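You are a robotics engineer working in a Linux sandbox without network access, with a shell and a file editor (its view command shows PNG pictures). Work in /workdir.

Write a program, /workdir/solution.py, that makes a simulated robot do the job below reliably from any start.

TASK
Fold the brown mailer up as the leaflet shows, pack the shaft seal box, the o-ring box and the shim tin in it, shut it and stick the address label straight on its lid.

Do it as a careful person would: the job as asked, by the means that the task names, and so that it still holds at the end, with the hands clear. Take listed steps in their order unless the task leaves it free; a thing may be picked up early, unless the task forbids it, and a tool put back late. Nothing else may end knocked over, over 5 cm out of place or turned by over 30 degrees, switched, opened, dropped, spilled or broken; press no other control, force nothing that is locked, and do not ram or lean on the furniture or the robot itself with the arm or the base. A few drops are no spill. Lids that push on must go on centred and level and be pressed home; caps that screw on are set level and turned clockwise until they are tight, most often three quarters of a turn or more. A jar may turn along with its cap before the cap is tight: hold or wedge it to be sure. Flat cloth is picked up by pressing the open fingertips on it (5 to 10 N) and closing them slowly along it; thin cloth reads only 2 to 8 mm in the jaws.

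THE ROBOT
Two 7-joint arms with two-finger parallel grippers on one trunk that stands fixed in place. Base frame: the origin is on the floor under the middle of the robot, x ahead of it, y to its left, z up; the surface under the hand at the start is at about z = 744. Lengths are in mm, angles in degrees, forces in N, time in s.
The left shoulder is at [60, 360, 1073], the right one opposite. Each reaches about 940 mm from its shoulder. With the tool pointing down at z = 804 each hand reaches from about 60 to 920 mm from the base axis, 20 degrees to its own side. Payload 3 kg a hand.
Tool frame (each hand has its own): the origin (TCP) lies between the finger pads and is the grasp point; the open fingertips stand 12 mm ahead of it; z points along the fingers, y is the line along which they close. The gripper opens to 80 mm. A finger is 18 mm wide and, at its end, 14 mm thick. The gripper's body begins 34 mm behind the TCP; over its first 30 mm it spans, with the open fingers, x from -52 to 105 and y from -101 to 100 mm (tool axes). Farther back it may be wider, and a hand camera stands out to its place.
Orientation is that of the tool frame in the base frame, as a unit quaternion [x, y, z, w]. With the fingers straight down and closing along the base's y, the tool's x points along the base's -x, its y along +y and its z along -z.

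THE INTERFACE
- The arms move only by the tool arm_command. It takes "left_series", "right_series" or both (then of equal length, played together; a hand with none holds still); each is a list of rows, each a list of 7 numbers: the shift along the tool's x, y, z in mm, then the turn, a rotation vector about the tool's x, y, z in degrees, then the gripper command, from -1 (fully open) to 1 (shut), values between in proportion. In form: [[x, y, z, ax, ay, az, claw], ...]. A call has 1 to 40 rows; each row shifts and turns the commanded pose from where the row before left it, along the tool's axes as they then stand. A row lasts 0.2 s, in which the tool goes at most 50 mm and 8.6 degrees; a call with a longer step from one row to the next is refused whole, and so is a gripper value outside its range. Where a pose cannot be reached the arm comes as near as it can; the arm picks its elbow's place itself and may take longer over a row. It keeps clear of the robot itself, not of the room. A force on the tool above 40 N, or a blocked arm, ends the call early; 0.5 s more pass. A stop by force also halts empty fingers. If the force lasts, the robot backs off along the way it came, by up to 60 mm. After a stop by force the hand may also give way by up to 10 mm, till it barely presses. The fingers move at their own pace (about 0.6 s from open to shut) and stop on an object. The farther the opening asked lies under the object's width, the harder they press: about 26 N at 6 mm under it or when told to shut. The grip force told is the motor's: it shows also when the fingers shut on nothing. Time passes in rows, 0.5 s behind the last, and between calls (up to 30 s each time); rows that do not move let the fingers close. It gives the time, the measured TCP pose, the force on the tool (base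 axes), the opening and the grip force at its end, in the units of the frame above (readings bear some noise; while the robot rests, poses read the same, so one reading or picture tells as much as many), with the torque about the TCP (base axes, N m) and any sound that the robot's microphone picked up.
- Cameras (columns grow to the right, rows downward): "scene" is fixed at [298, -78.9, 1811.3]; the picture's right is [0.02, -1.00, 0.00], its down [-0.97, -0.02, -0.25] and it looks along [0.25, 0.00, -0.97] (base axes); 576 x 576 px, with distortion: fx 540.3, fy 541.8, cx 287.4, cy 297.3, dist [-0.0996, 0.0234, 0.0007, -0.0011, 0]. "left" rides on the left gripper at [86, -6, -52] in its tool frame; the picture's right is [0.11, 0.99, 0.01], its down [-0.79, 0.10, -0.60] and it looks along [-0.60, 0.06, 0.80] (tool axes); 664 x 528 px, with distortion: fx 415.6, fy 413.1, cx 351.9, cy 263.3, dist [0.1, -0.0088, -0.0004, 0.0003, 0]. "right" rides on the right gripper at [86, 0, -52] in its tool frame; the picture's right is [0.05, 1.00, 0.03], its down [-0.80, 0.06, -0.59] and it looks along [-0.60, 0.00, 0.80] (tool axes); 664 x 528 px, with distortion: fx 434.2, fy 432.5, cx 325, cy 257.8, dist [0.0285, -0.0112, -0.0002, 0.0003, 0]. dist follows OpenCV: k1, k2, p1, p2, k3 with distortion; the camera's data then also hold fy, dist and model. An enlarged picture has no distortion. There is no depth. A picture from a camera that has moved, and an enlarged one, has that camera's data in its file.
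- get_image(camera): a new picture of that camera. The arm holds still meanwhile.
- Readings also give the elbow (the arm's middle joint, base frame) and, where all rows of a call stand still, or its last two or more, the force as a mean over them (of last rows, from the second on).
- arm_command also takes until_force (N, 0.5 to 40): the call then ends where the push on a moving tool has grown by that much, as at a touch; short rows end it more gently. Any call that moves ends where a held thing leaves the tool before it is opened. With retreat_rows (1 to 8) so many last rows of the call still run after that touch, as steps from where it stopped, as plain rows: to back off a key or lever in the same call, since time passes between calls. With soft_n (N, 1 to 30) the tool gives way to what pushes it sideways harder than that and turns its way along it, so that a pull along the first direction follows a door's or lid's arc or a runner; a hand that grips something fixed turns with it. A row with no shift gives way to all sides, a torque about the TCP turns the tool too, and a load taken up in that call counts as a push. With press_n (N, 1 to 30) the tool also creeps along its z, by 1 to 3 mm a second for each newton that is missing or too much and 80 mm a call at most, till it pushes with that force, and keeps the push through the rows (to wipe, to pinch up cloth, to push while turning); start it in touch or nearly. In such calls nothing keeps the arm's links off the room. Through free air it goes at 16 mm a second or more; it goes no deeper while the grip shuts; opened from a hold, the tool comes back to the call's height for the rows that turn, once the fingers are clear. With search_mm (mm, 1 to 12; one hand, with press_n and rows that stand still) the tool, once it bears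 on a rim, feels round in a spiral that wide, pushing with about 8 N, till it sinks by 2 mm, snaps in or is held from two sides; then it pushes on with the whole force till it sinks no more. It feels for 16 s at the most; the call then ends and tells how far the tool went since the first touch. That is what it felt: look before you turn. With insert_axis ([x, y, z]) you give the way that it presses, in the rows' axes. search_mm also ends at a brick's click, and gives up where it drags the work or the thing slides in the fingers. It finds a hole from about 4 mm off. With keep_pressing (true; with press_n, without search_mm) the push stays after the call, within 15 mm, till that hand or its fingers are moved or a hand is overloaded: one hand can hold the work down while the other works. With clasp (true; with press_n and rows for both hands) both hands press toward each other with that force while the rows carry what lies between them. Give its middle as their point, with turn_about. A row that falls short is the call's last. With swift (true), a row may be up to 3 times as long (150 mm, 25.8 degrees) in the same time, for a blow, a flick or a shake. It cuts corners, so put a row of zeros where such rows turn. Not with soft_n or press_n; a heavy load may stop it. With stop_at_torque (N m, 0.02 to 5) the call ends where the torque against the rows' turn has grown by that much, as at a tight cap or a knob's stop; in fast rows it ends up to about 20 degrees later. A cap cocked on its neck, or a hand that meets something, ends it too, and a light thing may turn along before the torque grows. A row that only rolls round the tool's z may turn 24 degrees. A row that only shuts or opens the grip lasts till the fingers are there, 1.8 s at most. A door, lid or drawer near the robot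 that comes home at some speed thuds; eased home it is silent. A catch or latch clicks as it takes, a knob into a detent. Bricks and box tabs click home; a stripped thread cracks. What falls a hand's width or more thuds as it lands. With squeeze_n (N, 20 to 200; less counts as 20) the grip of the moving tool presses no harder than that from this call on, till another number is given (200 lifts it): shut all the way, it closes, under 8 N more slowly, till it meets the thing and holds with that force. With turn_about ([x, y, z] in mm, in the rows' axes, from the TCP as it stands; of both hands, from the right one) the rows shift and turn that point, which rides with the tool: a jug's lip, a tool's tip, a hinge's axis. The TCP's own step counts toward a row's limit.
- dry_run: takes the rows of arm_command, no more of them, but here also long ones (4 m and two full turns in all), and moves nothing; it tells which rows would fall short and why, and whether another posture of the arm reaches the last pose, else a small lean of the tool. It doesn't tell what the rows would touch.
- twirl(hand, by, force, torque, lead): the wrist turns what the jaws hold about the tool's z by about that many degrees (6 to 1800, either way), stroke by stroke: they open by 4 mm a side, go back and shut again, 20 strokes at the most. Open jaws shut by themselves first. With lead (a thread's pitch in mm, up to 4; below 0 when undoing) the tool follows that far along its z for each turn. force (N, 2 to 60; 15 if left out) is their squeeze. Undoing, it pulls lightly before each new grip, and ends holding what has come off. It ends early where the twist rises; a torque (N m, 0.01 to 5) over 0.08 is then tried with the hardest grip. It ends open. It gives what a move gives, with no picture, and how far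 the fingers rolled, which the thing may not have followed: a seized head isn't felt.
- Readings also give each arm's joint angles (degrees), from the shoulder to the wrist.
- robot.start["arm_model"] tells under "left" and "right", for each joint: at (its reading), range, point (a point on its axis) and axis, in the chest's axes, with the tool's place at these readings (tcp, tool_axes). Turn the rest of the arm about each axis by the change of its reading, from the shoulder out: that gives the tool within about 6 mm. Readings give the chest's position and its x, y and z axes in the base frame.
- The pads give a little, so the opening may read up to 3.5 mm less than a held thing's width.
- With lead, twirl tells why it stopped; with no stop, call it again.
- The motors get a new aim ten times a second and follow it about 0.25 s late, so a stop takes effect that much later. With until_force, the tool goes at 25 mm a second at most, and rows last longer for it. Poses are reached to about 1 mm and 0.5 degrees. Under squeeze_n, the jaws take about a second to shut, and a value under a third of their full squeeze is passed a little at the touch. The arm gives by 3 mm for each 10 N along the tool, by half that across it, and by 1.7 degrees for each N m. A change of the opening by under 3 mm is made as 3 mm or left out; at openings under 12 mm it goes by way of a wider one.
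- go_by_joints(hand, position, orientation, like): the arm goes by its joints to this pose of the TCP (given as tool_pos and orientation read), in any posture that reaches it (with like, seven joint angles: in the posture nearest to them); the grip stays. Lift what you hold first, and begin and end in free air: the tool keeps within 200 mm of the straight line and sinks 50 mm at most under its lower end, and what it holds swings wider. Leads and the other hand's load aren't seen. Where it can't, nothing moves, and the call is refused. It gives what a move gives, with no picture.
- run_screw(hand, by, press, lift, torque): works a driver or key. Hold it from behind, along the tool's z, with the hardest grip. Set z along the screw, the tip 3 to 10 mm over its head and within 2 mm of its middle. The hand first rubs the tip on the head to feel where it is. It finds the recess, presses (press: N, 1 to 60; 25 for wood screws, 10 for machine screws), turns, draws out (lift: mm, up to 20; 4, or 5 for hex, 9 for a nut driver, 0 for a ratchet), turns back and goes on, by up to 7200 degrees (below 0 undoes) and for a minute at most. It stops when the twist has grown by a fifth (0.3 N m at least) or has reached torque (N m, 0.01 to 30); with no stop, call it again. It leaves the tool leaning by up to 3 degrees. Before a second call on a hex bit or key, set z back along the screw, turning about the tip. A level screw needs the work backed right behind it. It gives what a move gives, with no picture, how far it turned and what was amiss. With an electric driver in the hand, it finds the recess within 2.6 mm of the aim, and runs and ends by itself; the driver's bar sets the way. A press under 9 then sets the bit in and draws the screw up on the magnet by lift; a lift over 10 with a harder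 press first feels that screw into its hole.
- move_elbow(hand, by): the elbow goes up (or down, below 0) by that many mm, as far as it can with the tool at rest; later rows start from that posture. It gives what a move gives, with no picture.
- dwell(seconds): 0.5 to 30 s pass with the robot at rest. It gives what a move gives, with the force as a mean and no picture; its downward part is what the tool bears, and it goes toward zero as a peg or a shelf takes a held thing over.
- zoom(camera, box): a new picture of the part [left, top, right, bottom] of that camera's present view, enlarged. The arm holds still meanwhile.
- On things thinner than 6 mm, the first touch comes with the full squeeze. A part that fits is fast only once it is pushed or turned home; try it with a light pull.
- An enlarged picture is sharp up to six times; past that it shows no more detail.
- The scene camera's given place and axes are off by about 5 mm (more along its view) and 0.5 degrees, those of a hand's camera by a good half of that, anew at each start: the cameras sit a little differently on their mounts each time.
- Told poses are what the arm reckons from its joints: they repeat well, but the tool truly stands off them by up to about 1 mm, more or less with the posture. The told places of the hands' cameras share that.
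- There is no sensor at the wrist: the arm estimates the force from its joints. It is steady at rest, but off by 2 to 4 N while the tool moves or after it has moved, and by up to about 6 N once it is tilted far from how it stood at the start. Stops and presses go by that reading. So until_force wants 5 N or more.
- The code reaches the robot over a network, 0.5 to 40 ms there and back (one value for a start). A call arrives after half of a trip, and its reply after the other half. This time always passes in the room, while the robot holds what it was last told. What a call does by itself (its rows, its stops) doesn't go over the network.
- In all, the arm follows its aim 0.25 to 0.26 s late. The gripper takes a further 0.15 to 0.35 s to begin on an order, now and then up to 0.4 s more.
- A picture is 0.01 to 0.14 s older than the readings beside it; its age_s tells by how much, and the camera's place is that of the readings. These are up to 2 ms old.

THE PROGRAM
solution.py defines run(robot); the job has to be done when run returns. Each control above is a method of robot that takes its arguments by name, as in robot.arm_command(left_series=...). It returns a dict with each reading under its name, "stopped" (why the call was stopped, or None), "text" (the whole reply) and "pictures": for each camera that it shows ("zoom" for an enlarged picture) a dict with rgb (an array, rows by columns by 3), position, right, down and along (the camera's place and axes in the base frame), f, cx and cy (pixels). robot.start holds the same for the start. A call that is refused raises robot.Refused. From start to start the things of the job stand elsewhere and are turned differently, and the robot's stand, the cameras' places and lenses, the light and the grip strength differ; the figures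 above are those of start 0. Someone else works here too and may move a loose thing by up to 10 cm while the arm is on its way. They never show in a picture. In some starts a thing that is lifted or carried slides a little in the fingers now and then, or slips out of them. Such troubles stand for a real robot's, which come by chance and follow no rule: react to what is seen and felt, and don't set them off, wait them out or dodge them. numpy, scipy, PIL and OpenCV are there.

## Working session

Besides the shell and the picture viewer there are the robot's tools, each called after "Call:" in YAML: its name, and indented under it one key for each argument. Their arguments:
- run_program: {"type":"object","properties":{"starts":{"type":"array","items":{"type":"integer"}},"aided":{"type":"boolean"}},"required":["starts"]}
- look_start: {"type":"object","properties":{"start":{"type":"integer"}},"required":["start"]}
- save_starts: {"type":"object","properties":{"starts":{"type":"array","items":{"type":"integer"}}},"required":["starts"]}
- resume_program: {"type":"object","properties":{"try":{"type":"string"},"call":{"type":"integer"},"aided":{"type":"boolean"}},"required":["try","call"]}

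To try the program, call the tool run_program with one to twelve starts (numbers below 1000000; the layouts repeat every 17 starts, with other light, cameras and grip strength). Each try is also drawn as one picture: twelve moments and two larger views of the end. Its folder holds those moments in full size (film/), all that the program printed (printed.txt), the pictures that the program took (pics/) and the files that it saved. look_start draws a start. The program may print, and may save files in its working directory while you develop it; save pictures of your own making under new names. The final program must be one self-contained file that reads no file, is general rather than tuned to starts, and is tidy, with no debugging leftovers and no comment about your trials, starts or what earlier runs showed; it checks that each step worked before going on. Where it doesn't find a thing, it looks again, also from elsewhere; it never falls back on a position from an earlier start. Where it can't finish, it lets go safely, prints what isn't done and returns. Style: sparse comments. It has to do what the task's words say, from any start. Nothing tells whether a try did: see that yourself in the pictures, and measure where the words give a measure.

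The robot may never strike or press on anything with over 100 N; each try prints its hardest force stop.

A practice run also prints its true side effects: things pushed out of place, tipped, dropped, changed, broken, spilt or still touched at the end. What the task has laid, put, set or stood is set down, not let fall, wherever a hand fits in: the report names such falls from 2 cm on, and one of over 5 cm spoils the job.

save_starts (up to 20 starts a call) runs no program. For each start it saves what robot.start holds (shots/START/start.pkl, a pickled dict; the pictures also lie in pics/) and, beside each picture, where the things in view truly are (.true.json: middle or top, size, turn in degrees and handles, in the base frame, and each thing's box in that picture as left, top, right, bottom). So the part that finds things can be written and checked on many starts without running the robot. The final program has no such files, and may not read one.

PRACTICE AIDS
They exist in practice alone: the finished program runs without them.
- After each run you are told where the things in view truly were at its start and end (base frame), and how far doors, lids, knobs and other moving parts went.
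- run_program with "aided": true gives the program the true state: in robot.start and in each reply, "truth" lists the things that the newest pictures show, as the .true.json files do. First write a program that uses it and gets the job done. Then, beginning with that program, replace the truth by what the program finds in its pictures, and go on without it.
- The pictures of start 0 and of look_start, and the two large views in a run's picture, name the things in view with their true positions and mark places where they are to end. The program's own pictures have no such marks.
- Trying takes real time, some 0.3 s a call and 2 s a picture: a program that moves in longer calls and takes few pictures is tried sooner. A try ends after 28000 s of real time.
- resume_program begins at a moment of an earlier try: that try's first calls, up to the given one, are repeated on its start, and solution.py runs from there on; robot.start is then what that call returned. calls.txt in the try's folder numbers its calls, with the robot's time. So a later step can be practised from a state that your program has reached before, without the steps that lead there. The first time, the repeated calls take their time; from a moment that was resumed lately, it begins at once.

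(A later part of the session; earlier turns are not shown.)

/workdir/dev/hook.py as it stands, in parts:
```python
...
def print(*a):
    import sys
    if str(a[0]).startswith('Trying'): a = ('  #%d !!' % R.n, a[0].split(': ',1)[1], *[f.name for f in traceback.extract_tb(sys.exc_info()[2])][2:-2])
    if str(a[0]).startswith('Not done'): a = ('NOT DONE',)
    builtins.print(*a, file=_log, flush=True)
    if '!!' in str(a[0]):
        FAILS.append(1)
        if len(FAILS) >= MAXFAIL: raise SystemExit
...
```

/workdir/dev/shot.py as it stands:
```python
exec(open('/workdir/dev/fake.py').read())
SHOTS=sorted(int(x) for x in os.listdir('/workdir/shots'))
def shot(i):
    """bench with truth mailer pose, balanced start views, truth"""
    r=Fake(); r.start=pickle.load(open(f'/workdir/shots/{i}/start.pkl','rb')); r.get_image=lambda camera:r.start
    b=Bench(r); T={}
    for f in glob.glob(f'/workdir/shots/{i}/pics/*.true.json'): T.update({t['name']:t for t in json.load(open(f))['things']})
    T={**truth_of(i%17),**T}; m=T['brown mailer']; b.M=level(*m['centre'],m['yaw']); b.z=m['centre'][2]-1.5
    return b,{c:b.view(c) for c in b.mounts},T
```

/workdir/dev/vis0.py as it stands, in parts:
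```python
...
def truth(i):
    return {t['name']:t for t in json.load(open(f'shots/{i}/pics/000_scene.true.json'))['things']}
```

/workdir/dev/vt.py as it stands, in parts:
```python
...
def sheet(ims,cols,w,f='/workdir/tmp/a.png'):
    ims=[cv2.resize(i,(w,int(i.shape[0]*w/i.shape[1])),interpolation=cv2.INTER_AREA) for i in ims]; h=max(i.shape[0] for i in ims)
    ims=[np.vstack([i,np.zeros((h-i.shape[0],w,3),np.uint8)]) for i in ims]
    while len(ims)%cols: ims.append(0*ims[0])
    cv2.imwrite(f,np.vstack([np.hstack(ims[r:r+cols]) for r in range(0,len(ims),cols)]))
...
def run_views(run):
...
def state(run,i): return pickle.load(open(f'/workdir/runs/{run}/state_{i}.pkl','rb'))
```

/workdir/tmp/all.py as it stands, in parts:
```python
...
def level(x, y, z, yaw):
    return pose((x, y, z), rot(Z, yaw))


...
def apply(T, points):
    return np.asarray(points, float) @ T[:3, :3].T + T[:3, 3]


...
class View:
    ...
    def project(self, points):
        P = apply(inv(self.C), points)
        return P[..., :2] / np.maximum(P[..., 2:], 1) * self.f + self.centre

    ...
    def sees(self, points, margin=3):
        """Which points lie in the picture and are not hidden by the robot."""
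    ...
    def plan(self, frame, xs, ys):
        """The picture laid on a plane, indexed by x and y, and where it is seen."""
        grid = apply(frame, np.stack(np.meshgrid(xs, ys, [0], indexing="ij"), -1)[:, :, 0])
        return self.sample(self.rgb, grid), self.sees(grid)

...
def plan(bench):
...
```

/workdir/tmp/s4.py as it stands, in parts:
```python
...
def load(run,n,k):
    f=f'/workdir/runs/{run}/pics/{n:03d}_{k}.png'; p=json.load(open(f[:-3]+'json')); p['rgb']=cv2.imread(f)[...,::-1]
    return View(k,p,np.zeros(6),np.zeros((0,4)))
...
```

```bash
cd /workdir && cat src/a_geom.py; cat dev/build.py; cat tmp/mask.py; ls runs | tail -30
```

```text
"""Folds a roll-end mailer from its flat blank, packs three parts in it, shuts it and labels it.

Lengths are in mm and angles in degrees; poses are 4 x 4 matrices. The mailer's frame lies in the
middle of its floor panel, with x to its right, y toward the lid's hinge and z up.
"""
import itertools
import re
from contextlib import contextmanager, suppress

import cv2
import numpy as np
from scipy.spatial.transform import Rotation

HANDS = ("left", "right")
OTHER = {"left": "right", "right": "left"}
OUTWARD = {"left": 1, "right": -1}
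X, Y, Z = np.eye(3)


class Trouble(Exception):
    """A step went wrong; it may be tried again."""


class OutOfReach(Trouble):
    """An arm fell short of a pose."""


class Slipped(Trouble):
    """A part left the jaws on its way."""


class Stuck(Exception):
    """The job cannot go on."""


def require(condition, failure):
    if not condition:
        raise Trouble(failure)


# ---------------------------------------------------------------- geometry

def unit(v):
    v = np.asarray(v, float)
    return v / np.linalg.norm(v, axis=-1, keepdims=True)


def cs(angle):
    return np.cos(np.radians(angle)), np.sin(np.radians(angle))


def wrap(angle, period=360):
    return (angle + period / 2) % period - period / 2


def rot(axis, angle):
    x, y, z = unit(axis)
    c, s = cs(angle)
    K = np.array([[0, -z, y], [z, 0, -x], [-y, x, 0]])
    return np.eye(3) + s * K + (1 - c) * K @ K


def pose(p=(0, 0, 0), R=np.eye(3)):
    T = np.eye(4)
    T[:3, :3], T[:3, 3] = R, p
    return T


def level(x, y, z, yaw):
    return pose((x, y, z), rot(Z, yaw))


def yaw_of(T):
    return np.degrees(np.arctan2(T[1, 0], T[0, 0]))


def hinge(point, axis, angle):
    R = rot(axis, angle)
    return pose(point - R @ point, R)


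def inv(T):
    return pose(-T[:3, :3].T @ T[:3, 3], T[:3, :3].T)


def apply(T, points):
    return np.asarray(points, float) @ T[:3, :3].T + T[:3, 3]


def shift(T, x=0, y=0, z=0):
    return pose((x, y, z)) @ T


def up(T, by):
    return shift(T, z=by)


def back(T, by):
    return T @ pose(-by * Z)


def step(A, B):
    D = inv(A) @ B
    return D[:3, 3], Rotation.from_matrix(D[:3, :3]).as_rotvec(degrees=True)


def nudge(six):
    return pose(six[:3], Rotation.from_rotvec(six[3:], degrees=True).as_matrix())


def arc(f, a, b, pitch=8):
    return [f(v) for v in np.linspace(a, b, 1 + max(1, int(np.ceil(abs(b - a) / pitch))))[1:]]


def aimed(z, x):
    z = unit(z)
    x = unit(x - z * np.dot(x, z))
    return np.column_stack([x, np.cross(z, x), z])


def hand(point, camera=(0, -1), lean=(0, 0), at=(0, 0, 12)):
    """The pose that puts the tool's point `at` on `point`, fingers down, the wrist leaning toward `lean`."""
    R = aimed(-Z, np.array([*camera, 0.0]))
    if np.any(lean):
        R = rot((-lean[1], lean[0], 0), np.hypot(*lean)) @ R
    return pose(point - R @ at, R)


class Slab:
    """A convex outline in the xy plane, extruded from z = low to high."""

    def __init__(self, outline, low, high, pitch=6):
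        P = np.array(outline, float)
        P = P[cv2.convexHull(P.astype(np.float32), returnPoints=False).ravel()]
        foot, top = (np.c_[P, np.full(len(P), z)] for z in (low, high))
        sides = unit(np.cross(np.roll(top, -1, 0) - top, Z))
        self.corners = np.vstack([foot, top])
        self.normals = np.vstack([sides, Z, -Z])
        self.offsets = (self.corners @ self.normals.T).max(0)
        samples = []
        for i, side in enumerate(sides):
            j = (i + 1) % len(P)
            for a, b, face in ((top[i], top[j], Z), (foot[i], foot[j], -Z), (foot[i], top[i], sides[i - 1])):
                n = int(np.linalg.norm(b - a) / pitch + 0.3)
                samples += [(a + (b - a) * (k + 0.5) / n, side, face) for k in range(n)]
        self.edge, self.side, self.face = np.array(samples).transpose(1, 0, 2)

    def distance(self, points):
        return (points @ self.normals.T - self.offsets).max(-1)

    def hides(self, eye, points):
        """Which of the points lie behind the slab, as seen from the eye."""
        rate = (points - eye) @ self.normals.T + 1e-9
        t = (self.offsets - self.normals @ eye) / rate
        enter = np.where(rate < 0, t, 0).max(-1).clip(0)
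        return enter < np.where(rate > 0, t, 1).min(-1).clip(max=1)


def block(length, width, low, high, pitch=3):
    return Slab([(a * length / 2, b * width / 2) for a in (-1, 1) for b in (-1, 1)], low, high, pitch)


def disc(diameter, low, high):
    return Slab(np.transpose(cs(np.arange(0, 360, 10))) * diameter / 2, low, high, 3)


# ---------------------------------------------------------------- the mailer

def mailer_panels():
    """name: (parent, a point of the crease, the way from the crease into the panel, slab)"""
    def both(*half):
        return [(s * x, y) for x, y in half for s in (1, -1)]

    panels = {
        "floor": (None, (0, 0), (0, 1), both((93, -59), (93, 59))),
        "front": ("floor", (0, -59), (0, -1), both((90, -121.5), (90, -59))),
        "back": ("floor", (0, 59), (0, 1), both((90, 59), (90, 122))),
        "lid": ("back", (0, 122), (0, 1), both((82.3, 122), (82.3, 236.4))),
        "tuck": ("lid", (0, 236.4), (0, 1),
                 both((77, 236.4), (77, 271), (75.3, 279), (70.6, 286.2), (63.4, 291), (55, 292.6))),
    }
    ear = [(89.7, 62), (140, 62), (143.7, 66), (143.7, 104), (119, 117.5), (89.7, 119.5)]
    wing = [(82.3, 124.5), (90, 125.6), (100, 130), (109, 136.5), (118, 146), (126, 156.5), (135.3, 172),
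            (135.3, 210.5), (82.3, 229.7)]
    for s in (1, -1):
        for name, parent, outline in (
                ("front ear", "front", [(x, -y) for x, y in ear]),
                ("back ear", "back", ear),
                ("wing", "lid", wing),
                ("side", "floor", [(93, -60.3), (156.2, -60.3), (156.2, 60.3), (93, 60.3)]),
                ("rim", ("side", s), [(156.2, -56.4), (162.8, -56), (162.8, 56), (156.2, 56.4)]),
                ("liner", ("rim", s), [(162.8, -56), (222.8, -53), (222.8, 53), (162.8, 56)])):
            panels[name, s] = (parent, (s * outline[0][0], 0), (s, 0), [(s * x, y) for x, y in outline])
    return {name: (parent, np.r_[point, 0.0], np.cross(np.r_[way, 0], Z), Slab(outline, -1.5, 1.5))
            for name, (parent, point, way, outline) in panels.items()}


PANELS = mailer_panels()


def panel_frames(M, folds):
    frames = {None: M}
    for name, (parent, point, axis, _) in PANELS.items():
        angle = folds.get(name)
        frames[name] = frames[parent] @ hinge(point, axis, angle) if angle else frames[parent]
    return frames


def mailer_body(M, folds):
    frames = panel_frames(M, folds)
    return [(panel[3], frames[name]) for name, panel in PANELS.items()]
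import sys,glob,base64,pickle
# build.py final | LAST [try step]
src=''.join(open(f).read() for f in sorted(glob.glob('/workdir/src/*.py')))
if sys.argv[1]!='final':
    st=None
    if len(sys.argv)>2:
        if sys.argv[3][0]=='@': raw=pickle.dumps([s for s in pickle.load(open(f'/workdir/runs/{sys.argv[2]}/looks.pkl','rb'))['ik'] if s['n']==int(sys.argv[3][1:])][0])
        else: raw=open(glob.glob(f'/workdir/runs/{sys.argv[2]}/state_{sys.argv[3]}.pkl')[0],'rb').read()
        st=base64.b64encode(raw); print('resume at call',pickle.loads(raw)['n'])
    src+=f'\nLAST={sys.argv[1]}\nSTATE={st!r}\n'+open('/workdir/dev/hook.py').read()
if len(sys.argv)>4: src+=open(sys.argv[4]).read()
compile(src,'solution.py','exec'); open('/workdir/solution.py','w').write(src)
exec(open('/workdir/dev/shot.py').read())
ims=[]
for run,k in (('122_start1055',0),('122_start830012',0),('122_start1015',0),('122_start1058',0),('122_start1024',3),('122_start1038',5),('122_start700007',8),('122_start1092',12)):
    V,d=run_views(run); v=[V[x['n']] for x in [x for x in d['views'] if x['camera']=='scene'][2+k:3+k]][0]
    uv=np.dstack(np.meshgrid(*map(np.arange,v.size))); P_=apply(v.C,1000*np.dstack([(uv-v.centre)/v.f,np.ones(uv.shape[:2])]))
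    im=np.clip(v.rgb*130,0,255).astype(np.uint8)[...,::-1].copy(); im[~v.sees(P_),2]=255; ims.append(im)
sheet(ims,4,400)
119_start829999
119_start830000
119_start830001
119_start830002
119_start830003
120_start830004
120_start830005
120_start830006
120_start830007
120_start830008
120_start830009
120_start830010
120_start830011
120_start830012
120_start830013
120_start830014
120_start830015
121_start830012
122_start1000
122_start1015
122_start1024
122_start1038
122_start1039
122_start1055
122_start1058
122_start1080
122_start1092
122_start700004
122_start700007
122_start830012
```

```bash
cd /workdir && cat dev/hook.py; cat dev/shot.py; cat dev/bad.sh
```

```text
# ======== development hook ========
import builtins, pickle, base64, traceback, time as _time
np.set_printoptions(precision=1, suppress=True, linewidth=250)
_log = open('log.txt', 'w'); _moves = open('moves.txt', 'w')
def print(*a):
    import sys
    if str(a[0]).startswith('Trying'): a = ('  #%d !!' % R.n, a[0].split(': ',1)[1], *[f.name for f in traceback.extract_tb(sys.exc_info()[2])][2:-2])
    if str(a[0]).startswith('Not done'): a = ('NOT DONE',)
    builtins.print(*a, file=_log, flush=True)
    if '!!' in str(a[0]):
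        FAILS.append(1)
        if len(FAILS) >= MAXFAIL: raise SystemExit
FAILS = []; MAXFAIL = 6
TN = {'front':'front wall','back':'back wall','lid':'lid','tuck':'tuck flap'}; SN = {'front':'F','back':'B','lid':'L','tuck':'T'}
for _s,_n in ((1,'right'),(-1,'left')):
    for a,b,c in (('front ear','front ear','fe'),('back ear','back ear','be'),('wing','lid wing','w'),('side','outer wall','s'),('rim','wall top','r'),('liner','inner wall','i')):
        TN[a,_s] = _n+' '+b; SN[a,_s] = c+_n[0].upper()
class Proxy:
    def __init__(s, robot):
        s.r = robot; s.start = dict(robot.start); s.Refused = robot.Refused; s.n = 0; s.truth = {}; s.t = 0; s.eat(robot.start)
    def eat(s, r):
        t = r.get('truth') or []
        for x in (t['things'] if isinstance(t, dict) else t): s.truth[x['name']] = {**x, 'n': s.n}
        s.t = r.get('time', s.t)
    def __getattr__(s, name):
        def call(**k):
            r = getattr(s.r, name)(**k); s.n += 1; s.eat(r)
            if r.get('heard') and 'click' not in r['heard']: print('  #%d heard' % s.n, r['heard'])
            if r.get('stopped'): print('  #%d STOP' % s.n, r['stopped'].replace('stopped in ','').replace('the force on the tool passed its limit at ','').split('(the readings')[0].split(';')[0][:100])
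            if 'out of reach' in r['text'] and name != 'move_elbow': print('  #%d SHORT' % s.n, [(h, I(r[h+'_joint angles']), r['text'].split(h+' hand out of reach')[1].split('\n')[0].split('(',1)[-1][-90:]) for h in HANDS if h+' hand out of reach' in r['text']])
            if 'left_tool_pos' in r:
                Mi = np.eye(4) if B.M is None else inv(B.M); o = ''
                for h in HANDS:
                    T = pose(r[h+'_tool_pos'], Rotation.from_quat(r[h+'_orientation']).as_matrix())
                    o += ' %s%s f%s g%.0f j%.0f' % (h[0].upper() if h+'_series' in k or k.get('hand')==h else h[0], I(apply(Mi@T, 12*Z)), I(Mi[:3,:3]@r[h+'_ft_force']), r[h+'_grip_width'], B.arms.chain[h].slack(np.array(r[h+'_joint angles'])))
                m = s.truth.get('brown mailer'); f = s.folds(s.n)
                if m and m['n']==s.n: o += ' M%s/%.0f t%s' % (I(apply(Mi, m['centre'])), wrap(m['yaw']+yaw_of(Mi)), m['tilt'])
                last = getattr(s, 'last', None) if 'last' in s.__dict__ else {}
                o += ' ' + ' '.join('%s%.0f' % (SN[k], v) for k, v in f.items() if abs(v-last.get(k,0)) > 1.5)
                s.last = {**last, **{k:v for k,v in f.items() if abs(v-last.get(k,0)) > 1.5}}
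                builtins.print('#%d %s%s' % (s.n, '' if name=='arm_command' else name, o), file=_moves, flush=True)
            return r
        return call
    def folds(s, since):
        return {k: s.truth['brown mailer '+v]['now'] for k, v in TN.items() if s.truth.get('brown mailer '+v, {'n':-9})['n'] >= since}
def I(v): return '(' + ','.join('%.0f' % x for x in v) + ')'
def say(w, *keys):
    A = B.arms; Mi = inv(B.M); f = R.folds(R.n)
    print(w, *['%s%s f%s g%.1f' % (h[0], apply(Mi@A.at(h), 12*Z), I(Mi[:3,:3]@A.reading[h+'_ft_force']), A.width(h)) for h in HANDS if h in keys], *['%s%.1f' % (SN[k], v) for k, v in f.items() if SN[k] in keys], A.reading.get('heard') or '')
def PM(M): return I([*M[:2,3], yaw_of(M)])
LOOKS = []; VIEWS = []
def wrap_method(cls, name):
    def deco(f):
        old = getattr(cls, name); setattr(cls, name, lambda self, *a, **k: f(old, self, *a, **k))
    return deco
@wrap_method(Bench, 'view')
def _(old, b, *a, **k):
    v = old(b, *a, **k); v.n = R.n; VIEWS.append(dict(n=R.n, camera=v.camera, mount=b.mounts[v.camera], white=b.white[v.camera], balls=v.postures[0], truth={k:t for k,t in R.truth.items() if not k.startswith('brown mailer ')})); return v
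@wrap_method(Bench, 'fit_mailer')
def _(old, b, *a, **k):
    r = old(b, *a, **k); b.shares.append(r[0]); return r
@wrap_method(Bench, 'look')
def _(old, b, *a):
    n0, v0, M0, f0, doubtful = R.n, len(VIEWS), b.M, dict(b.folds), dict(b.doubtful); b.shares = []
    try: old(b, *a)
    finally:
        tf = R.folds(n0); m = R.truth.get('brown mailer'); o = ''
        LOOKS.append(dict(n=n0, views=VIEWS[v0:], M=M0, folds=f0, doubtful=doubtful, z=b.z, true=tf, m=m, behind=[*b.part_bodies(), *b.arms.fixtures.values()][:0], result=(b.M, dict(b.folds))))
        if m and m['n'] >= n0:
            e = np.r_[apply(inv(b.M), m['centre'])[:2], wrap(m['yaw']-yaw_of(b.M))]
            if np.abs(e).max() > 1.5 or m['tilt']: o += ' ERR%s t%s' % (e, m['tilt'])
        mv = np.concatenate(step(M0, b.M))[[0,1,5]]
        if np.abs(mv).max() > 2: o += ' moved' + I(mv)
        for k, v in b.folds.items():
            bad = k in tf and abs(tf[k]-v) > (12 if k[0] in ('rim','liner') else 4)
            if k in (doubtful or {}) or bad: o += ' %s%.0f' % (SN[k], v) + ('/%.0f' % tf[k] if k in tf else '') + '!'*bool(bad)
        if o or min(b.shares or [0]) < 0.8: print('  #%d look %s%s' % (n0, ','.join('%.2f' % x for x in b.shares), o))
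@wrap_method(Thing, 'find')
def _(old, t, views, *a, **k):
    ok = old(t, views, *a, **k); tr = R.truth.get(t.name); o = ''
    if ok and tr:
        e = np.r_[apply(t.T, t.size[2]/2*Z) - tr['centre'], wrap(yaw_of(t.T)-tr['yaw'], t.period or 1e-3)]; es = t.size - tr['size']
        if np.abs(e).max() > 3 or np.abs(es[not t.period:]).max() > 3: o = 'err %s size %s' % (I(e), I(es))
    if o or not ok: print('  #%d find %s %s %s' % (R.n, t.name, ok, o))
    return ok
@wrap_method(Bench, 'route')
def _(old, b, goal):
    if PM(goal) != getattr(b, 'last_goal', ''): print('  #%d route %s -> %s' % (R.n, PM(b.M), PM(goal)))
    b.last_goal = PM(goal); return old(b, goal)
@wrap_method(Bench, 'free_spot')
def _(old, b, part, *a):
    T = old(b, part, *a); print('  #%d aside %s %s -> %s' % (R.n, part.name, PM(part.T), PM(T))); return T
_fit = fit
def fit(views, colour, *a, **k):
    r = _fit(views, colour, *a, **k)
    if colour is whiteness and len(r[0]) == 5: print('  #%d in hand' % R.n, r[0], '%.2f %d' % r[1:], B.label.grip[0], int(B.label.grip[1]))
    if colour is whiteness and len(r[0]) == 4: print('  #%d on lid' % R.n, r[0], '%.2f %d' % r[1:])
    return r
_press_home = press_home
def press_home(b):
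    try: _press_home(b)
    finally:
        m, l = R.truth.get('brown mailer'), R.truth.get('address label')
        print('  label', np.concatenate(step(b.M, b.label.T))[[0,1,5]], l and np.concatenate(step(level(*m['centre'], m['yaw']), level(*l['centre'], l['yaw'])))[[0,1,5]])
@wrap_method(Arms, 'feel')
def _(old, a, tools):
    r = old(a, tools); m = R.truth.get('brown mailer'); print('  #%d feel' % R.n, *['%.1f' % v for v in r.values()], 'z%.1f/%s' % (B.z, m and m['centre'][2]-1.5)); return r
IK = []; STEP = [0]
@wrap_method(Arms, 'play')
def _(old, a, paths, options):
    q0 = {h: a.joints(h) for h in paths}
    try: return old(a, paths, options)
    finally:
        if B.table is not None: IK.append({**dump(B), 'step': STEP[0], 'folds': dict(B.folds)})
def dump(b):
    S = {k: getattr(b, k, None) for k in ('mounts','white','z','M','table','folds','first_places')}
    S['lgrip'] = b.label.grip; S['things'] = [(t.T, t.size) for t in b.parts+[b.label]]; S['loose'] = [p in b.loose for p in b.parts]
    S['arms'] = dict(aim=dict(b.arms.aim), gap=dict(b.arms.gap), table=b.arms.table)
    S['fix'] = {k: (v[0].corners, v[1]) for k, v in b.arms.fixtures.items()}
    S['start'] = {k: R.start[k] for k in ('arm_model','chest position','chest axes')}; S['n'] = R.n
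    S['reading'] = {k: v for k, v in b.arms.reading.items() if k not in ('pictures','truth')}
    return S
_persist = persist
def persist(bench, name, *a):
    if name == 'let go': return _persist(bench, name, *a)
    i = [s[0] for s in _plan(bench)].index(name)
    print('[%d] #%d t%.0f' % (i, R.n, R.t), PM(bench.table)+' z%.1f' % bench.z if i==1 else '')
    pickle.dump({**dump(bench), 'step': i}, open('state_%d.pkl' % i, 'wb'))
    STEP[0] = i
    if i > LAST: raise SystemExit
    return _persist(bench, name, *a)
_plan, _run, _Bench = plan, run, Bench
def run(robot):
    global R, B, plan, Bench
    R = Proxy(robot); first = 0
    if STATE:
        S = pickle.loads(base64.b64decode(STATE)); R.n = S['n']; first = S['step']
        R.start = {**S['reading'], **R.start, **S['start']}; R.start['pictures'] = R.get_image(camera='scene')['pictures']
    B = _Bench(R); Bench = lambda robot: B; Bench.survey = _Bench.survey
    if STATE:
        for k in ('mounts','white','z','M','table','folds','first_places'): setattr(B, k, S[k])
        for t, (T, size) in zip(B.parts+[B.label], S['things']): t.T, t.size = T, size
        B.loose = [p for p, l in zip(B.parts, S['loose']) if l]; B.arms.__dict__.update(S['arms'])
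        B.arms.fixtures = {k: (Slab(c[:, :2], c[:,2].min(), c[:,2].max(), 50), T) for k, (c, T) in S['fix'].items()}
        B.bare = [B.view('scene')]; B.label.grip = S.get('lgrip') or label_reach(B)
    plan = lambda b: _plan(b)[first:]
    t0 = _time.time()
    try: _run(R)
    except SystemExit: pass
    except BaseException: print(traceback.format_exc()[-900:])
    print('end #%d t%.0f cpu %.0f real %.0f' % (R.n, R.t, _time.process_time(), _time.time()-t0))
    pickle.dump(dict(looks=LOOKS, views=VIEWS, ik=IK), open('looks.pkl', 'wb'))
exec(open('/workdir/dev/fake.py').read())
SHOTS=sorted(int(x) for x in os.listdir('/workdir/shots'))
def shot(i):
    """bench with truth mailer pose, balanced start views, truth"""
    r=Fake(); r.start=pickle.load(open(f'/workdir/shots/{i}/start.pkl','rb')); r.get_image=lambda camera:r.start
    b=Bench(r); T={}
    for f in glob.glob(f'/workdir/shots/{i}/pics/*.true.json'): T.update({t['name']:t for t in json.load(open(f))['things']})
    T={**truth_of(i%17),**T}; m=T['brown mailer']; b.M=level(*m['centre'],m['yaw']); b.z=m['centre'][2]-1.5
    return b,{c:b.view(c) for c in b.mounts},T
#!/bin/bash
# only the notable lines of the last run's logs
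cd /workdir; n=${1:-$(ls runs | tail -1 | cut -c1-3)}
for d in runs/${n}_*; do echo "== ${d#runs/}"; sed -E 's/ r[RL][0-9]+\/[0-9]+!//g' $d/log.txt | awk '/^\[/{s=$1} /!|STOP|SHORT|heard|find|hand|label|end |NOT|Error|File|line /{print s, $0}' | tr -s ' ' | cut -c1-220; done
```

```bash
cd /workdir && for s in 1000 1015 1024 1038 1039 1055 1058 1080 1092 700004 700007 830012; do python3 - <<EOF
import json,glob
f=sorted(glob.glob('runs/122_start$s/pics/*scene*.json'))
d=json.load(open(f[0])) if f else None
print($s, f[0] if f else None, d and {k:d[k] for k in d if k in ('position','f','along')})
EOF
done; ls shots | wc -l
```

```text
1000 runs/122_start1000/pics/000_scene.json {'position': [209.7, -627.4, 1331.1], 'along': [0.455, 0.7203, -0.5236], 'f': 483.0}
1015 runs/122_start1015/pics/000_scene.json {'position': [-2.3, -658.7, 1382.2], 'along': [0.614, 0.5699, -0.5461], 'f': 652.4}
1024 runs/122_start1024/pics/000_scene.json {'position': [8.2, -909.5, 1625.3], 'along': [0.4085, 0.6544, -0.6363], 'f': 734.5}
1038 runs/122_start1038/pics/000_scene.json {'position': [406.8, 682.6, 1554.4], 'along': [0.0218, -0.685, -0.7282], 'f': 470.3}
1039 runs/122_start1039/pics/000_scene.json {'position': [368.3, 720.3, 1518.2], 'along': [0.1266, -0.6874, -0.7151], 'f': 456.0}
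1055 runs/122_start1055/pics/000_scene.json {'position': [84.2, -743.3, 1286.4], 'along': [0.4422, 0.7619, -0.4733], 'f': 608.8}
1058 runs/122_start1058/pics/000_scene.json {'position': [219.9, -1027.0, 1549.0], 'along': [0.2099, 0.8036, -0.557], 'f': 684.2}
1080 runs/122_start1080/pics/000_scene.json {'position': [256.1, -623.3, 1508.0], 'along': [0.319, 0.5789, -0.7504], 'f': 665.2}
1092 runs/122_start1092/pics/000_scene.json {'position': [72.4, 1020.4, 1524.9], 'along': [0.2859, -0.7958, -0.5339], 'f': 720.0}
700004 runs/122_start700004/pics/000_scene.json {'position': [38.0, -629.5, 1454.1], 'along': [0.5464, 0.5139, -0.6614], 'f': 655.1}
700007 runs/122_start700007/pics/000_scene.json {'position': [367.7, -1180.8, 1858.6], 'along': [0.1085, 0.7998, -0.5904], 'f': 734.5}
830012 runs/122_start830012/pics/000_scene.json {'position': [-16.6, 983.8, 1524.5], 'along': [0.4305, -0.7192, -0.5453], 'f': 712.9}
145
```

```bash
cd /workdir && cat dev/fake.py; cat dev/lib.py 2>/dev/null | head -80; ls dev; ls runs | cut -c1-3 | uniq -c | tail -15; ls runs/11*/looks.pkl | wc -l
```

```text
exec(open('/workdir/dev/vt.py').read())
import json,os
class Fake:
    class Refused(Exception): pass
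def truth_of(i):
    T={}
    for j in (i,i+17,i+34):
        for f in glob.glob(f'/workdir/shots/{j}/pics/*.true.json'): T.update({t['name']:t for t in json.load(open(f))['things']})
    return T
def bench_of(i,seed=0):
    r=Fake(); r.start=pickle.load(open(f'/workdir/shots/{i}/start.pkl','rb')); r.get_image=lambda camera:r.start
    b=Bench(r); T=truth_of(i); m=T['brown mailer']; b.M=level(*m['centre'],m['yaw']); b.z=b.arms.table=m['centre'][2]-1.5
    w=b.view('scene'); b.bare=[type('V',(),dict(rgb=0,sample=lambda s,i,p:np.ones(p.shape),sees=lambda s,p:p[...,1]<600,covered=lambda s,k,p,t:False))()]; b.table=find_table(w,b.z); free=468
    if seed:
        rng=np.random.default_rng(seed*17+i); run=[r for r in sorted(glob.glob('/workdir/runs/09[05]*')) if int(r.split('start')[1])%17==i and os.path.exists(r+'/state_1.pkl')][0]
        tb=pickle.load(open(run+'/state_1.pkl','rb'))['table']; b.table=level(*tb[:2,3],b.z,yaw_of(tb))@level(rng.normal(0,2),0,0,rng.normal(0,.5))
        free=[470,471,457,470,463,470,455,467,461,462,460,458,458,470,450,457,482][i]+rng.normal(0,3); b.M=b.M@level(*rng.normal(0,1,2),0,rng.normal(0,.3))
    y=[-205,19,-18,-126,-133,-40,-208,-47,123,78,20,41,-14,-104,44,-43,-69][i]; Tl=b.table @ pose((free,y,0), rot(Y, -54)) @ pose(165 * X)
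    b.arms.fixtures.update(leaflet=(block(330, 500, -300, 0, 200), Tl), wall=(block(40, 2400, 0, 600, 400), b.table @ pose((b.depth(Tl[:3, 3]) + 130) * X)))
    for p in b.parts: t=T[p.name]; p.T=level(*t['centre'][:2],b.z,t['yaw']); p.size=np.array(t['size'])
    t=T['address label']; b.label.T=level(*t['centre'],t['yaw']); b.note_feeder(); b.first_places=[p.T for p in b.parts]
    return b
P=lambda M:'(%.0f,%.0f,%.0f)'%(M[0,3],M[1,3],yaw_of(M))
b.sh
bad.sh
build.py
dbg.py
dur.py
e1.py
e10.py
e11.py
e12.py
e13.py
e14_label.py
e15_label.py
e2.py
e3.py
e4.py
e5.py
e6.py
e7.py
e8.py
e9.py
ed
ed.py
ends.py
f1.py
f2.py
f3.py
fake.py
hook.py
kall.sh
kin.py
last.sh
last3.py
lib0.py
lib1.py
lock.sh
model.py
mont.py
mv.sh
pics.py
q.py
rect.py
rep.py
shot.py
shut.py
tilt.py
vis0.py
vt.py
x1.py
x2.py
      1 107
      1 108
      1 109
      6 110
     12 112
      1 113
      1 114
      1 115
      1 116
      1 117
      1 118
     10 119
     12 120
      1 121
     12 122
16
```

```bash
cd /workdir && cat dev/vt.py; ls runs/*/looks.pkl | cut -d/ -f2 | cut -c1-3 | uniq -c | tail -22 | tr '\n' ' '
```

```text
import sys,pickle,glob,time
src=''.join(open(f).read() for f in sorted(glob.glob('/workdir/src/*.py')))
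exec(compile(src,'/workdir/tmp/all.py','exec')); open('/workdir/tmp/all.py','w').write(src)
np.set_printoptions(precision=1,suppress=True,linewidth=220)
def overlay(v,body,col=(0,0,255),im=None,vis=True):
    if im is None: im=np.clip(v.rgb*130,0,255).astype(np.uint8)[...,::-1].copy()
    i,p,o=v.contour(body)
    if vis and len(p): p=p[~v.covered(body,p+0.5*o)]
    for u in v.project(p): cv2.circle(im,(int(u[0]*16),int(u[1]*16)),14,col,-1,cv2.LINE_AA,4)
    return im
def sheet(ims,cols,w,f='/workdir/tmp/a.png'):
    ims=[cv2.resize(i,(w,int(i.shape[0]*w/i.shape[1])),interpolation=cv2.INTER_AREA) for i in ims]; h=max(i.shape[0] for i in ims)
    ims=[np.vstack([i,np.zeros((h-i.shape[0],w,3),np.uint8)]) for i in ims]
    while len(ims)%cols: ims.append(0*ims[0])
    cv2.imwrite(f,np.vstack([np.hstack(ims[r:r+cols]) for r in range(0,len(ims),cols)]))
import json
def run_views(run):
    d=pickle.load(open(f'/workdir/runs/{run}/looks.pkl','rb'))
    fs=sorted((f for f in glob.glob(f'/workdir/runs/{run}/pics/*.png') if '/000_' not in f), key=lambda f:int(f.split('/')[-1].split('_')[0]))
    fs=fs[len(fs)-len(d['views']):]
    class L(dict):
        def __missing__(s,n):
            for v,f in zip(d['views'],fs):
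                if v['n']==n:
                    p=json.load(open(f[:-3]+'json')); p['rgb']=cv2.imread(f)[...,::-1]
                    w=View(v['camera'],p,v['mount'],v['balls']); w.rgb/=v['white']; w.file=f; w.n=n; w.truth=v.get('truth'); return w
    return L(),d
def state(run,i): return pickle.load(open(f'/workdir/runs/{run}/state_{i}.pkl','rb'))
      6 080       8 082       9 083       1 084       1 085      10 086       1 087       1 088       1 089      12 090       1 091       1 092       1 093       1 094      12 095      12 101      12 102       1 107       6 110      10 119       1 121      12 122 
```

```bash
cd /workdir && cat > tmp/lab.py <<'EOF'
exec(open('/workdir/dev/shot.py').read())
ims=[]
for run in sorted(os.listdir('runs')):
    if run[:3] not in ('101','102','110','119','122') or not os.path.exists(f'runs/{run}/state_12.pkl'): continue
    try: V,d=run_views(run)
    except Exception as e: continue
    n=state(run,12)['n']; xs=[x for x in d['views'] if x['n']>n and x['camera']=='right'][:2]
    vs=[V[x['n']] for x in xs]
    if len(vs)<2 or vs[0] is None: continue
    t=vs[0].truth['address label']; T=level(*t['centre'],t['yaw'])
    o=[]
    for v in vs:
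        for way in (1,-1):
            rgb,seen=v.plan(T,np.arange(-40,41,5),way*np.arange(55,90,5)); o.append('%.2f/%.2f(%2.0f%%)'%(np.median(rgb),np.median(rgb[seen]) if seen.any() else -1,100*seen.mean()))
    print(run,'%.0f'%t['yaw'],*o)
    if run[:3]=='122' and len(ims)<8:
        for v in vs:
            im=np.clip(v.rgb*130,0,255).astype(np.uint8)[...,::-1].copy()
            for way,c in ((1,(0,0,255)),(-1,(0,255,0))):
                cv2.polylines(im,[v.project(apply(T,[(-40,55*way,0),(40,55*way,0),(40,85*way,0),(-40,85*way,0)])).astype(np.int32)],True,c)
            ims.append(im)
sheet(ims,4,400)
EOF
OMP_NUM_THREADS=1 python3 tmp/lab.py
```

```text
101_start137 -103 0.35/0.35(100%) 0.62/0.62(100%) 0.30/0.30(100%) 0.84/0.84(100%)
101_start140 -120 0.31/0.31(100%) 1.09/1.09(100%) 0.27/0.27(100%) 0.98/0.98(100%)
101_start148 -83 0.42/0.42(100%) 1.04/1.04(100%) 0.38/0.38(100%) 0.87/0.87(100%)
101_start153 -129 0.23/0.23(99%) 0.90/0.90(100%) 0.23/0.23(100%) 0.86/0.86(100%)
101_start156 -117 0.35/0.35(100%) 1.18/1.18(100%) 0.32/0.32(100%) 1.06/1.06(100%)
101_start157 -120 0.29/0.29(100%) 1.13/1.13(100%) 0.25/0.25(100%) 1.00/1.00(100%)
101_start160 -78 0.31/0.31(100%) 0.95/0.95(100%) 0.29/0.29(100%) 0.93/0.93(97%)
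101_start161 -78 0.30/0.30(100%) 1.04/1.04(100%) 0.29/0.29(100%) 0.86/0.86(100%)
101_start163 -106 0.36/0.36(100%) 1.13/1.13(100%) 0.33/0.33(100%) 1.00/1.00(100%)
101_start164 -92 0.28/0.28(100%) 1.04/1.04(100%) 0.26/0.26(100%) 0.81/0.81(100%)
101_start166 -109 0.34/0.34(100%) 1.06/1.06(100%) 0.28/0.28(100%) 0.85/0.85(97%)
101_start168 -94 0.28/0.28(100%) 1.04/1.04(100%) 0.25/0.25(100%) 0.90/0.90(100%)
102_start168 -94 0.29/0.29(100%) 1.06/1.06(100%) 0.26/0.26(100%) 0.92/0.92(100%)
102_start171 -103 0.36/0.36(100%) 0.70/0.70(100%) 0.37/0.37(100%) 0.76/1.10(93%)
102_start172 -50 0.32/0.32(100%) 0.90/0.90(100%) 0.32/0.32(100%) 0.90/0.90(100%)
102_start173 -117 0.35/0.35(100%) 0.99/0.99(100%) 0.35/0.35(100%) 1.02/1.02(100%)
102_start175 -96 0.28/0.28(100%) 1.14/1.14(100%) 0.25/0.25(100%) 0.95/0.95(100%)
102_start176 -94 0.33/0.33(100%) 1.13/1.13(100%) 0.29/0.29(100%) 0.96/0.96(98%)
102_start177 -78 0.27/0.27(100%) 1.01/1.01(100%) 0.27/0.27(100%) 0.93/0.93(100%)
102_start178 -78 0.32/0.32(100%) 1.08/1.08(100%) 0.30/0.30(100%) 0.96/0.96(100%)
102_start185 -94 0.35/0.35(100%) 1.13/1.13(100%) 0.30/0.30(100%) 0.95/0.95(97%)
102_start190 -117 0.32/0.32(100%) 1.00/1.00(100%) 0.31/0.31(100%) 0.94/0.94(100%)
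102_start193 -94 0.31/0.31(100%) 1.03/1.03(100%) 0.34/0.34(100%) 1.09/1.09(98%)
102_start195 -78 0.33/0.33(100%) 1.04/1.04(100%) 0.34/0.34(100%) 0.94/0.94(56%)
119_start829991 -129 0.42/0.42(97%) 1.23/1.23(100%) 0.35/0.35(100%) 1.00/1.00(100%)
119_start829994 -117 0.39/0.39(100%) 1.25/1.25(100%) 0.35/0.35(100%) 1.12/1.12(100%)
119_start829995 -120 0.34/0.34(100%) 1.26/1.26(100%) 0.27/0.27(100%) 1.11/1.11(100%)
119_start829996 -96 0.32/0.32(100%) 1.04/1.04(100%) 0.33/0.33(100%) 1.01/1.03(76%)
119_start829997 -94 0.30/0.30(100%) 0.96/0.96(100%) 0.32/0.32(100%) 0.94/0.94(100%)
119_start829999 -78 0.37/0.37(100%) 1.13/1.13(100%) 0.42/0.42(100%) 1.15/1.15(92%)
119_start830000 -131 0.39/0.39(100%) 1.11/1.11(100%) 0.35/0.35(100%) 1.07/1.07(100%)
119_start830001 -106 0.34/0.34(100%) 1.15/1.15(100%) 0.29/0.29(100%) 0.98/0.98(100%)
119_start830002 -92 0.25/0.25(100%) 0.94/0.94(100%) 0.23/0.23(100%) 0.76/0.76(100%)
119_start830003 -83 0.39/0.39(100%) 0.91/0.91(100%) 0.38/0.38(100%) 0.80/0.80(100%)
122_start1000 -106 0.38/0.38(100%) 1.14/1.14(100%) 0.33/0.33(100%) 1.11/1.11(99%)
122_start1015 -83 0.32/0.32(100%) 0.98/0.98(100%) 0.29/0.29(100%) 0.83/0.83(100%)
122_start1024 -120 0.35/0.35(97%) 1.03/1.03(100%) 0.35/0.35(100%) 0.97/0.97(98%)
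122_start1038 -103 0.35/0.35(100%) 0.65/0.65(100%) 0.31/0.31(100%) 0.59/0.98(88%)
122_start1039 -50 0.36/0.36(100%) 0.89/0.89(100%) 0.31/0.31(100%) 0.81/0.81(100%)
122_start1058 -120 0.32/0.32(100%) 1.12/1.12(100%) 0.31/0.31(100%) 1.01/1.01(100%)
122_start1080 -131 0.30/0.30(100%) 1.06/1.06(100%) 0.26/0.26(100%) 1.03/1.03(100%)
122_start1092 -120 0.28/0.28(100%) 0.99/0.99(100%) 0.30/0.30(100%) 1.04/1.04(100%)
122_start700004 -83 0.46/0.46(100%) 1.10/1.10(100%) 0.38/0.38(100%) 0.89/0.89(100%)
122_start700007 -94 0.33/0.33(100%) 0.97/0.97(100%) 0.31/0.31(100%) 0.89/0.89(100%)
122_start830012 -120 0.27/0.27(100%) 1.13/1.13(100%) 0.23/0.23(100%) 0.98/0.98(100%)
```

View /workdir/tmp/a.png

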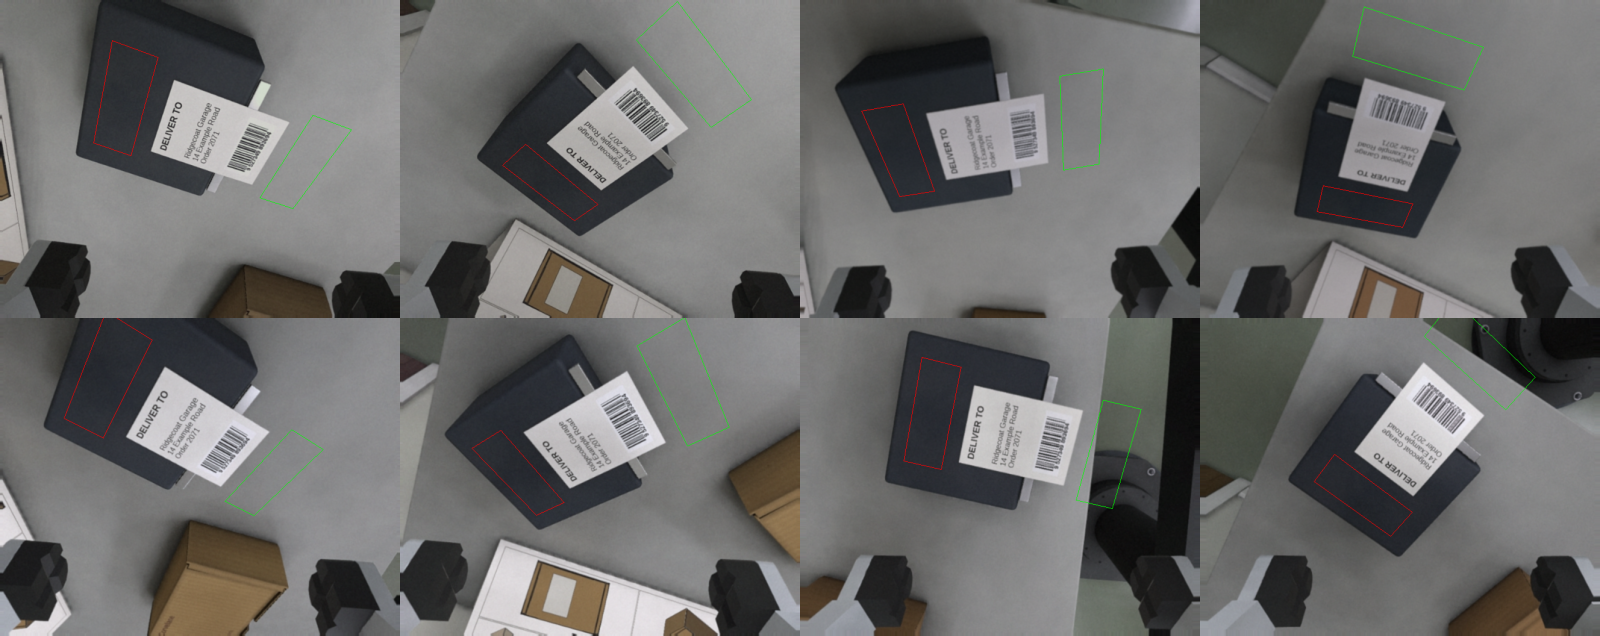

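```bash
cd /workdir && cat > tmp/mask.py <<'EOF'
exec(open('/workdir/dev/shot.py').read())
ims=[]
for run,k in (('122_start1055',0),('122_start830012',0),('122_start1015',0),('122_start1058',0),('122_start1024',3),('122_start1038',5),('122_start700007',8),('122_start1092',12),('122_start1039',5),('122_start1039',12),('122_start1080',8),('122_start1080',16),('122_start1000',8),('122_start1000',16),('122_start700004',11)):
    V,d=run_views(run); v=[V[x['n']] for x in [x for x in d['views'] if x['camera']=='scene'][2+k:3+k]][0]
    uv=np.dstack(np.meshgrid(*map(np.arange,v.size))); P_=apply(v.C,1000*np.dstack([(uv-v.centre)/v.f,np.ones(uv.shape[:2])]))
    im=np.clip(v.rgb*130,0,255).astype(np.uint8)[...,::-1].copy()
    a=~v.sees(P_); b=v.postures[0].copy(); b[:,3]*=np.where(b[:,3]>55,1.4,1); v.postures=[b]; c=~v.sees(P_)
    for m,col in ((a,(0,0,255)),(c,(0,255,0))):
        cv2.drawContours(im,cv2.findContours(m.astype(np.uint8),cv2.RETR_LIST,cv2.CHAIN_APPROX_NONE)[0],-1,col,2)
    ims.append(im)
sheet(ims,5,330)
EOF
OMP_NUM_THREADS=1 python3 tmp/mask.py
```

```text
(no output)
```

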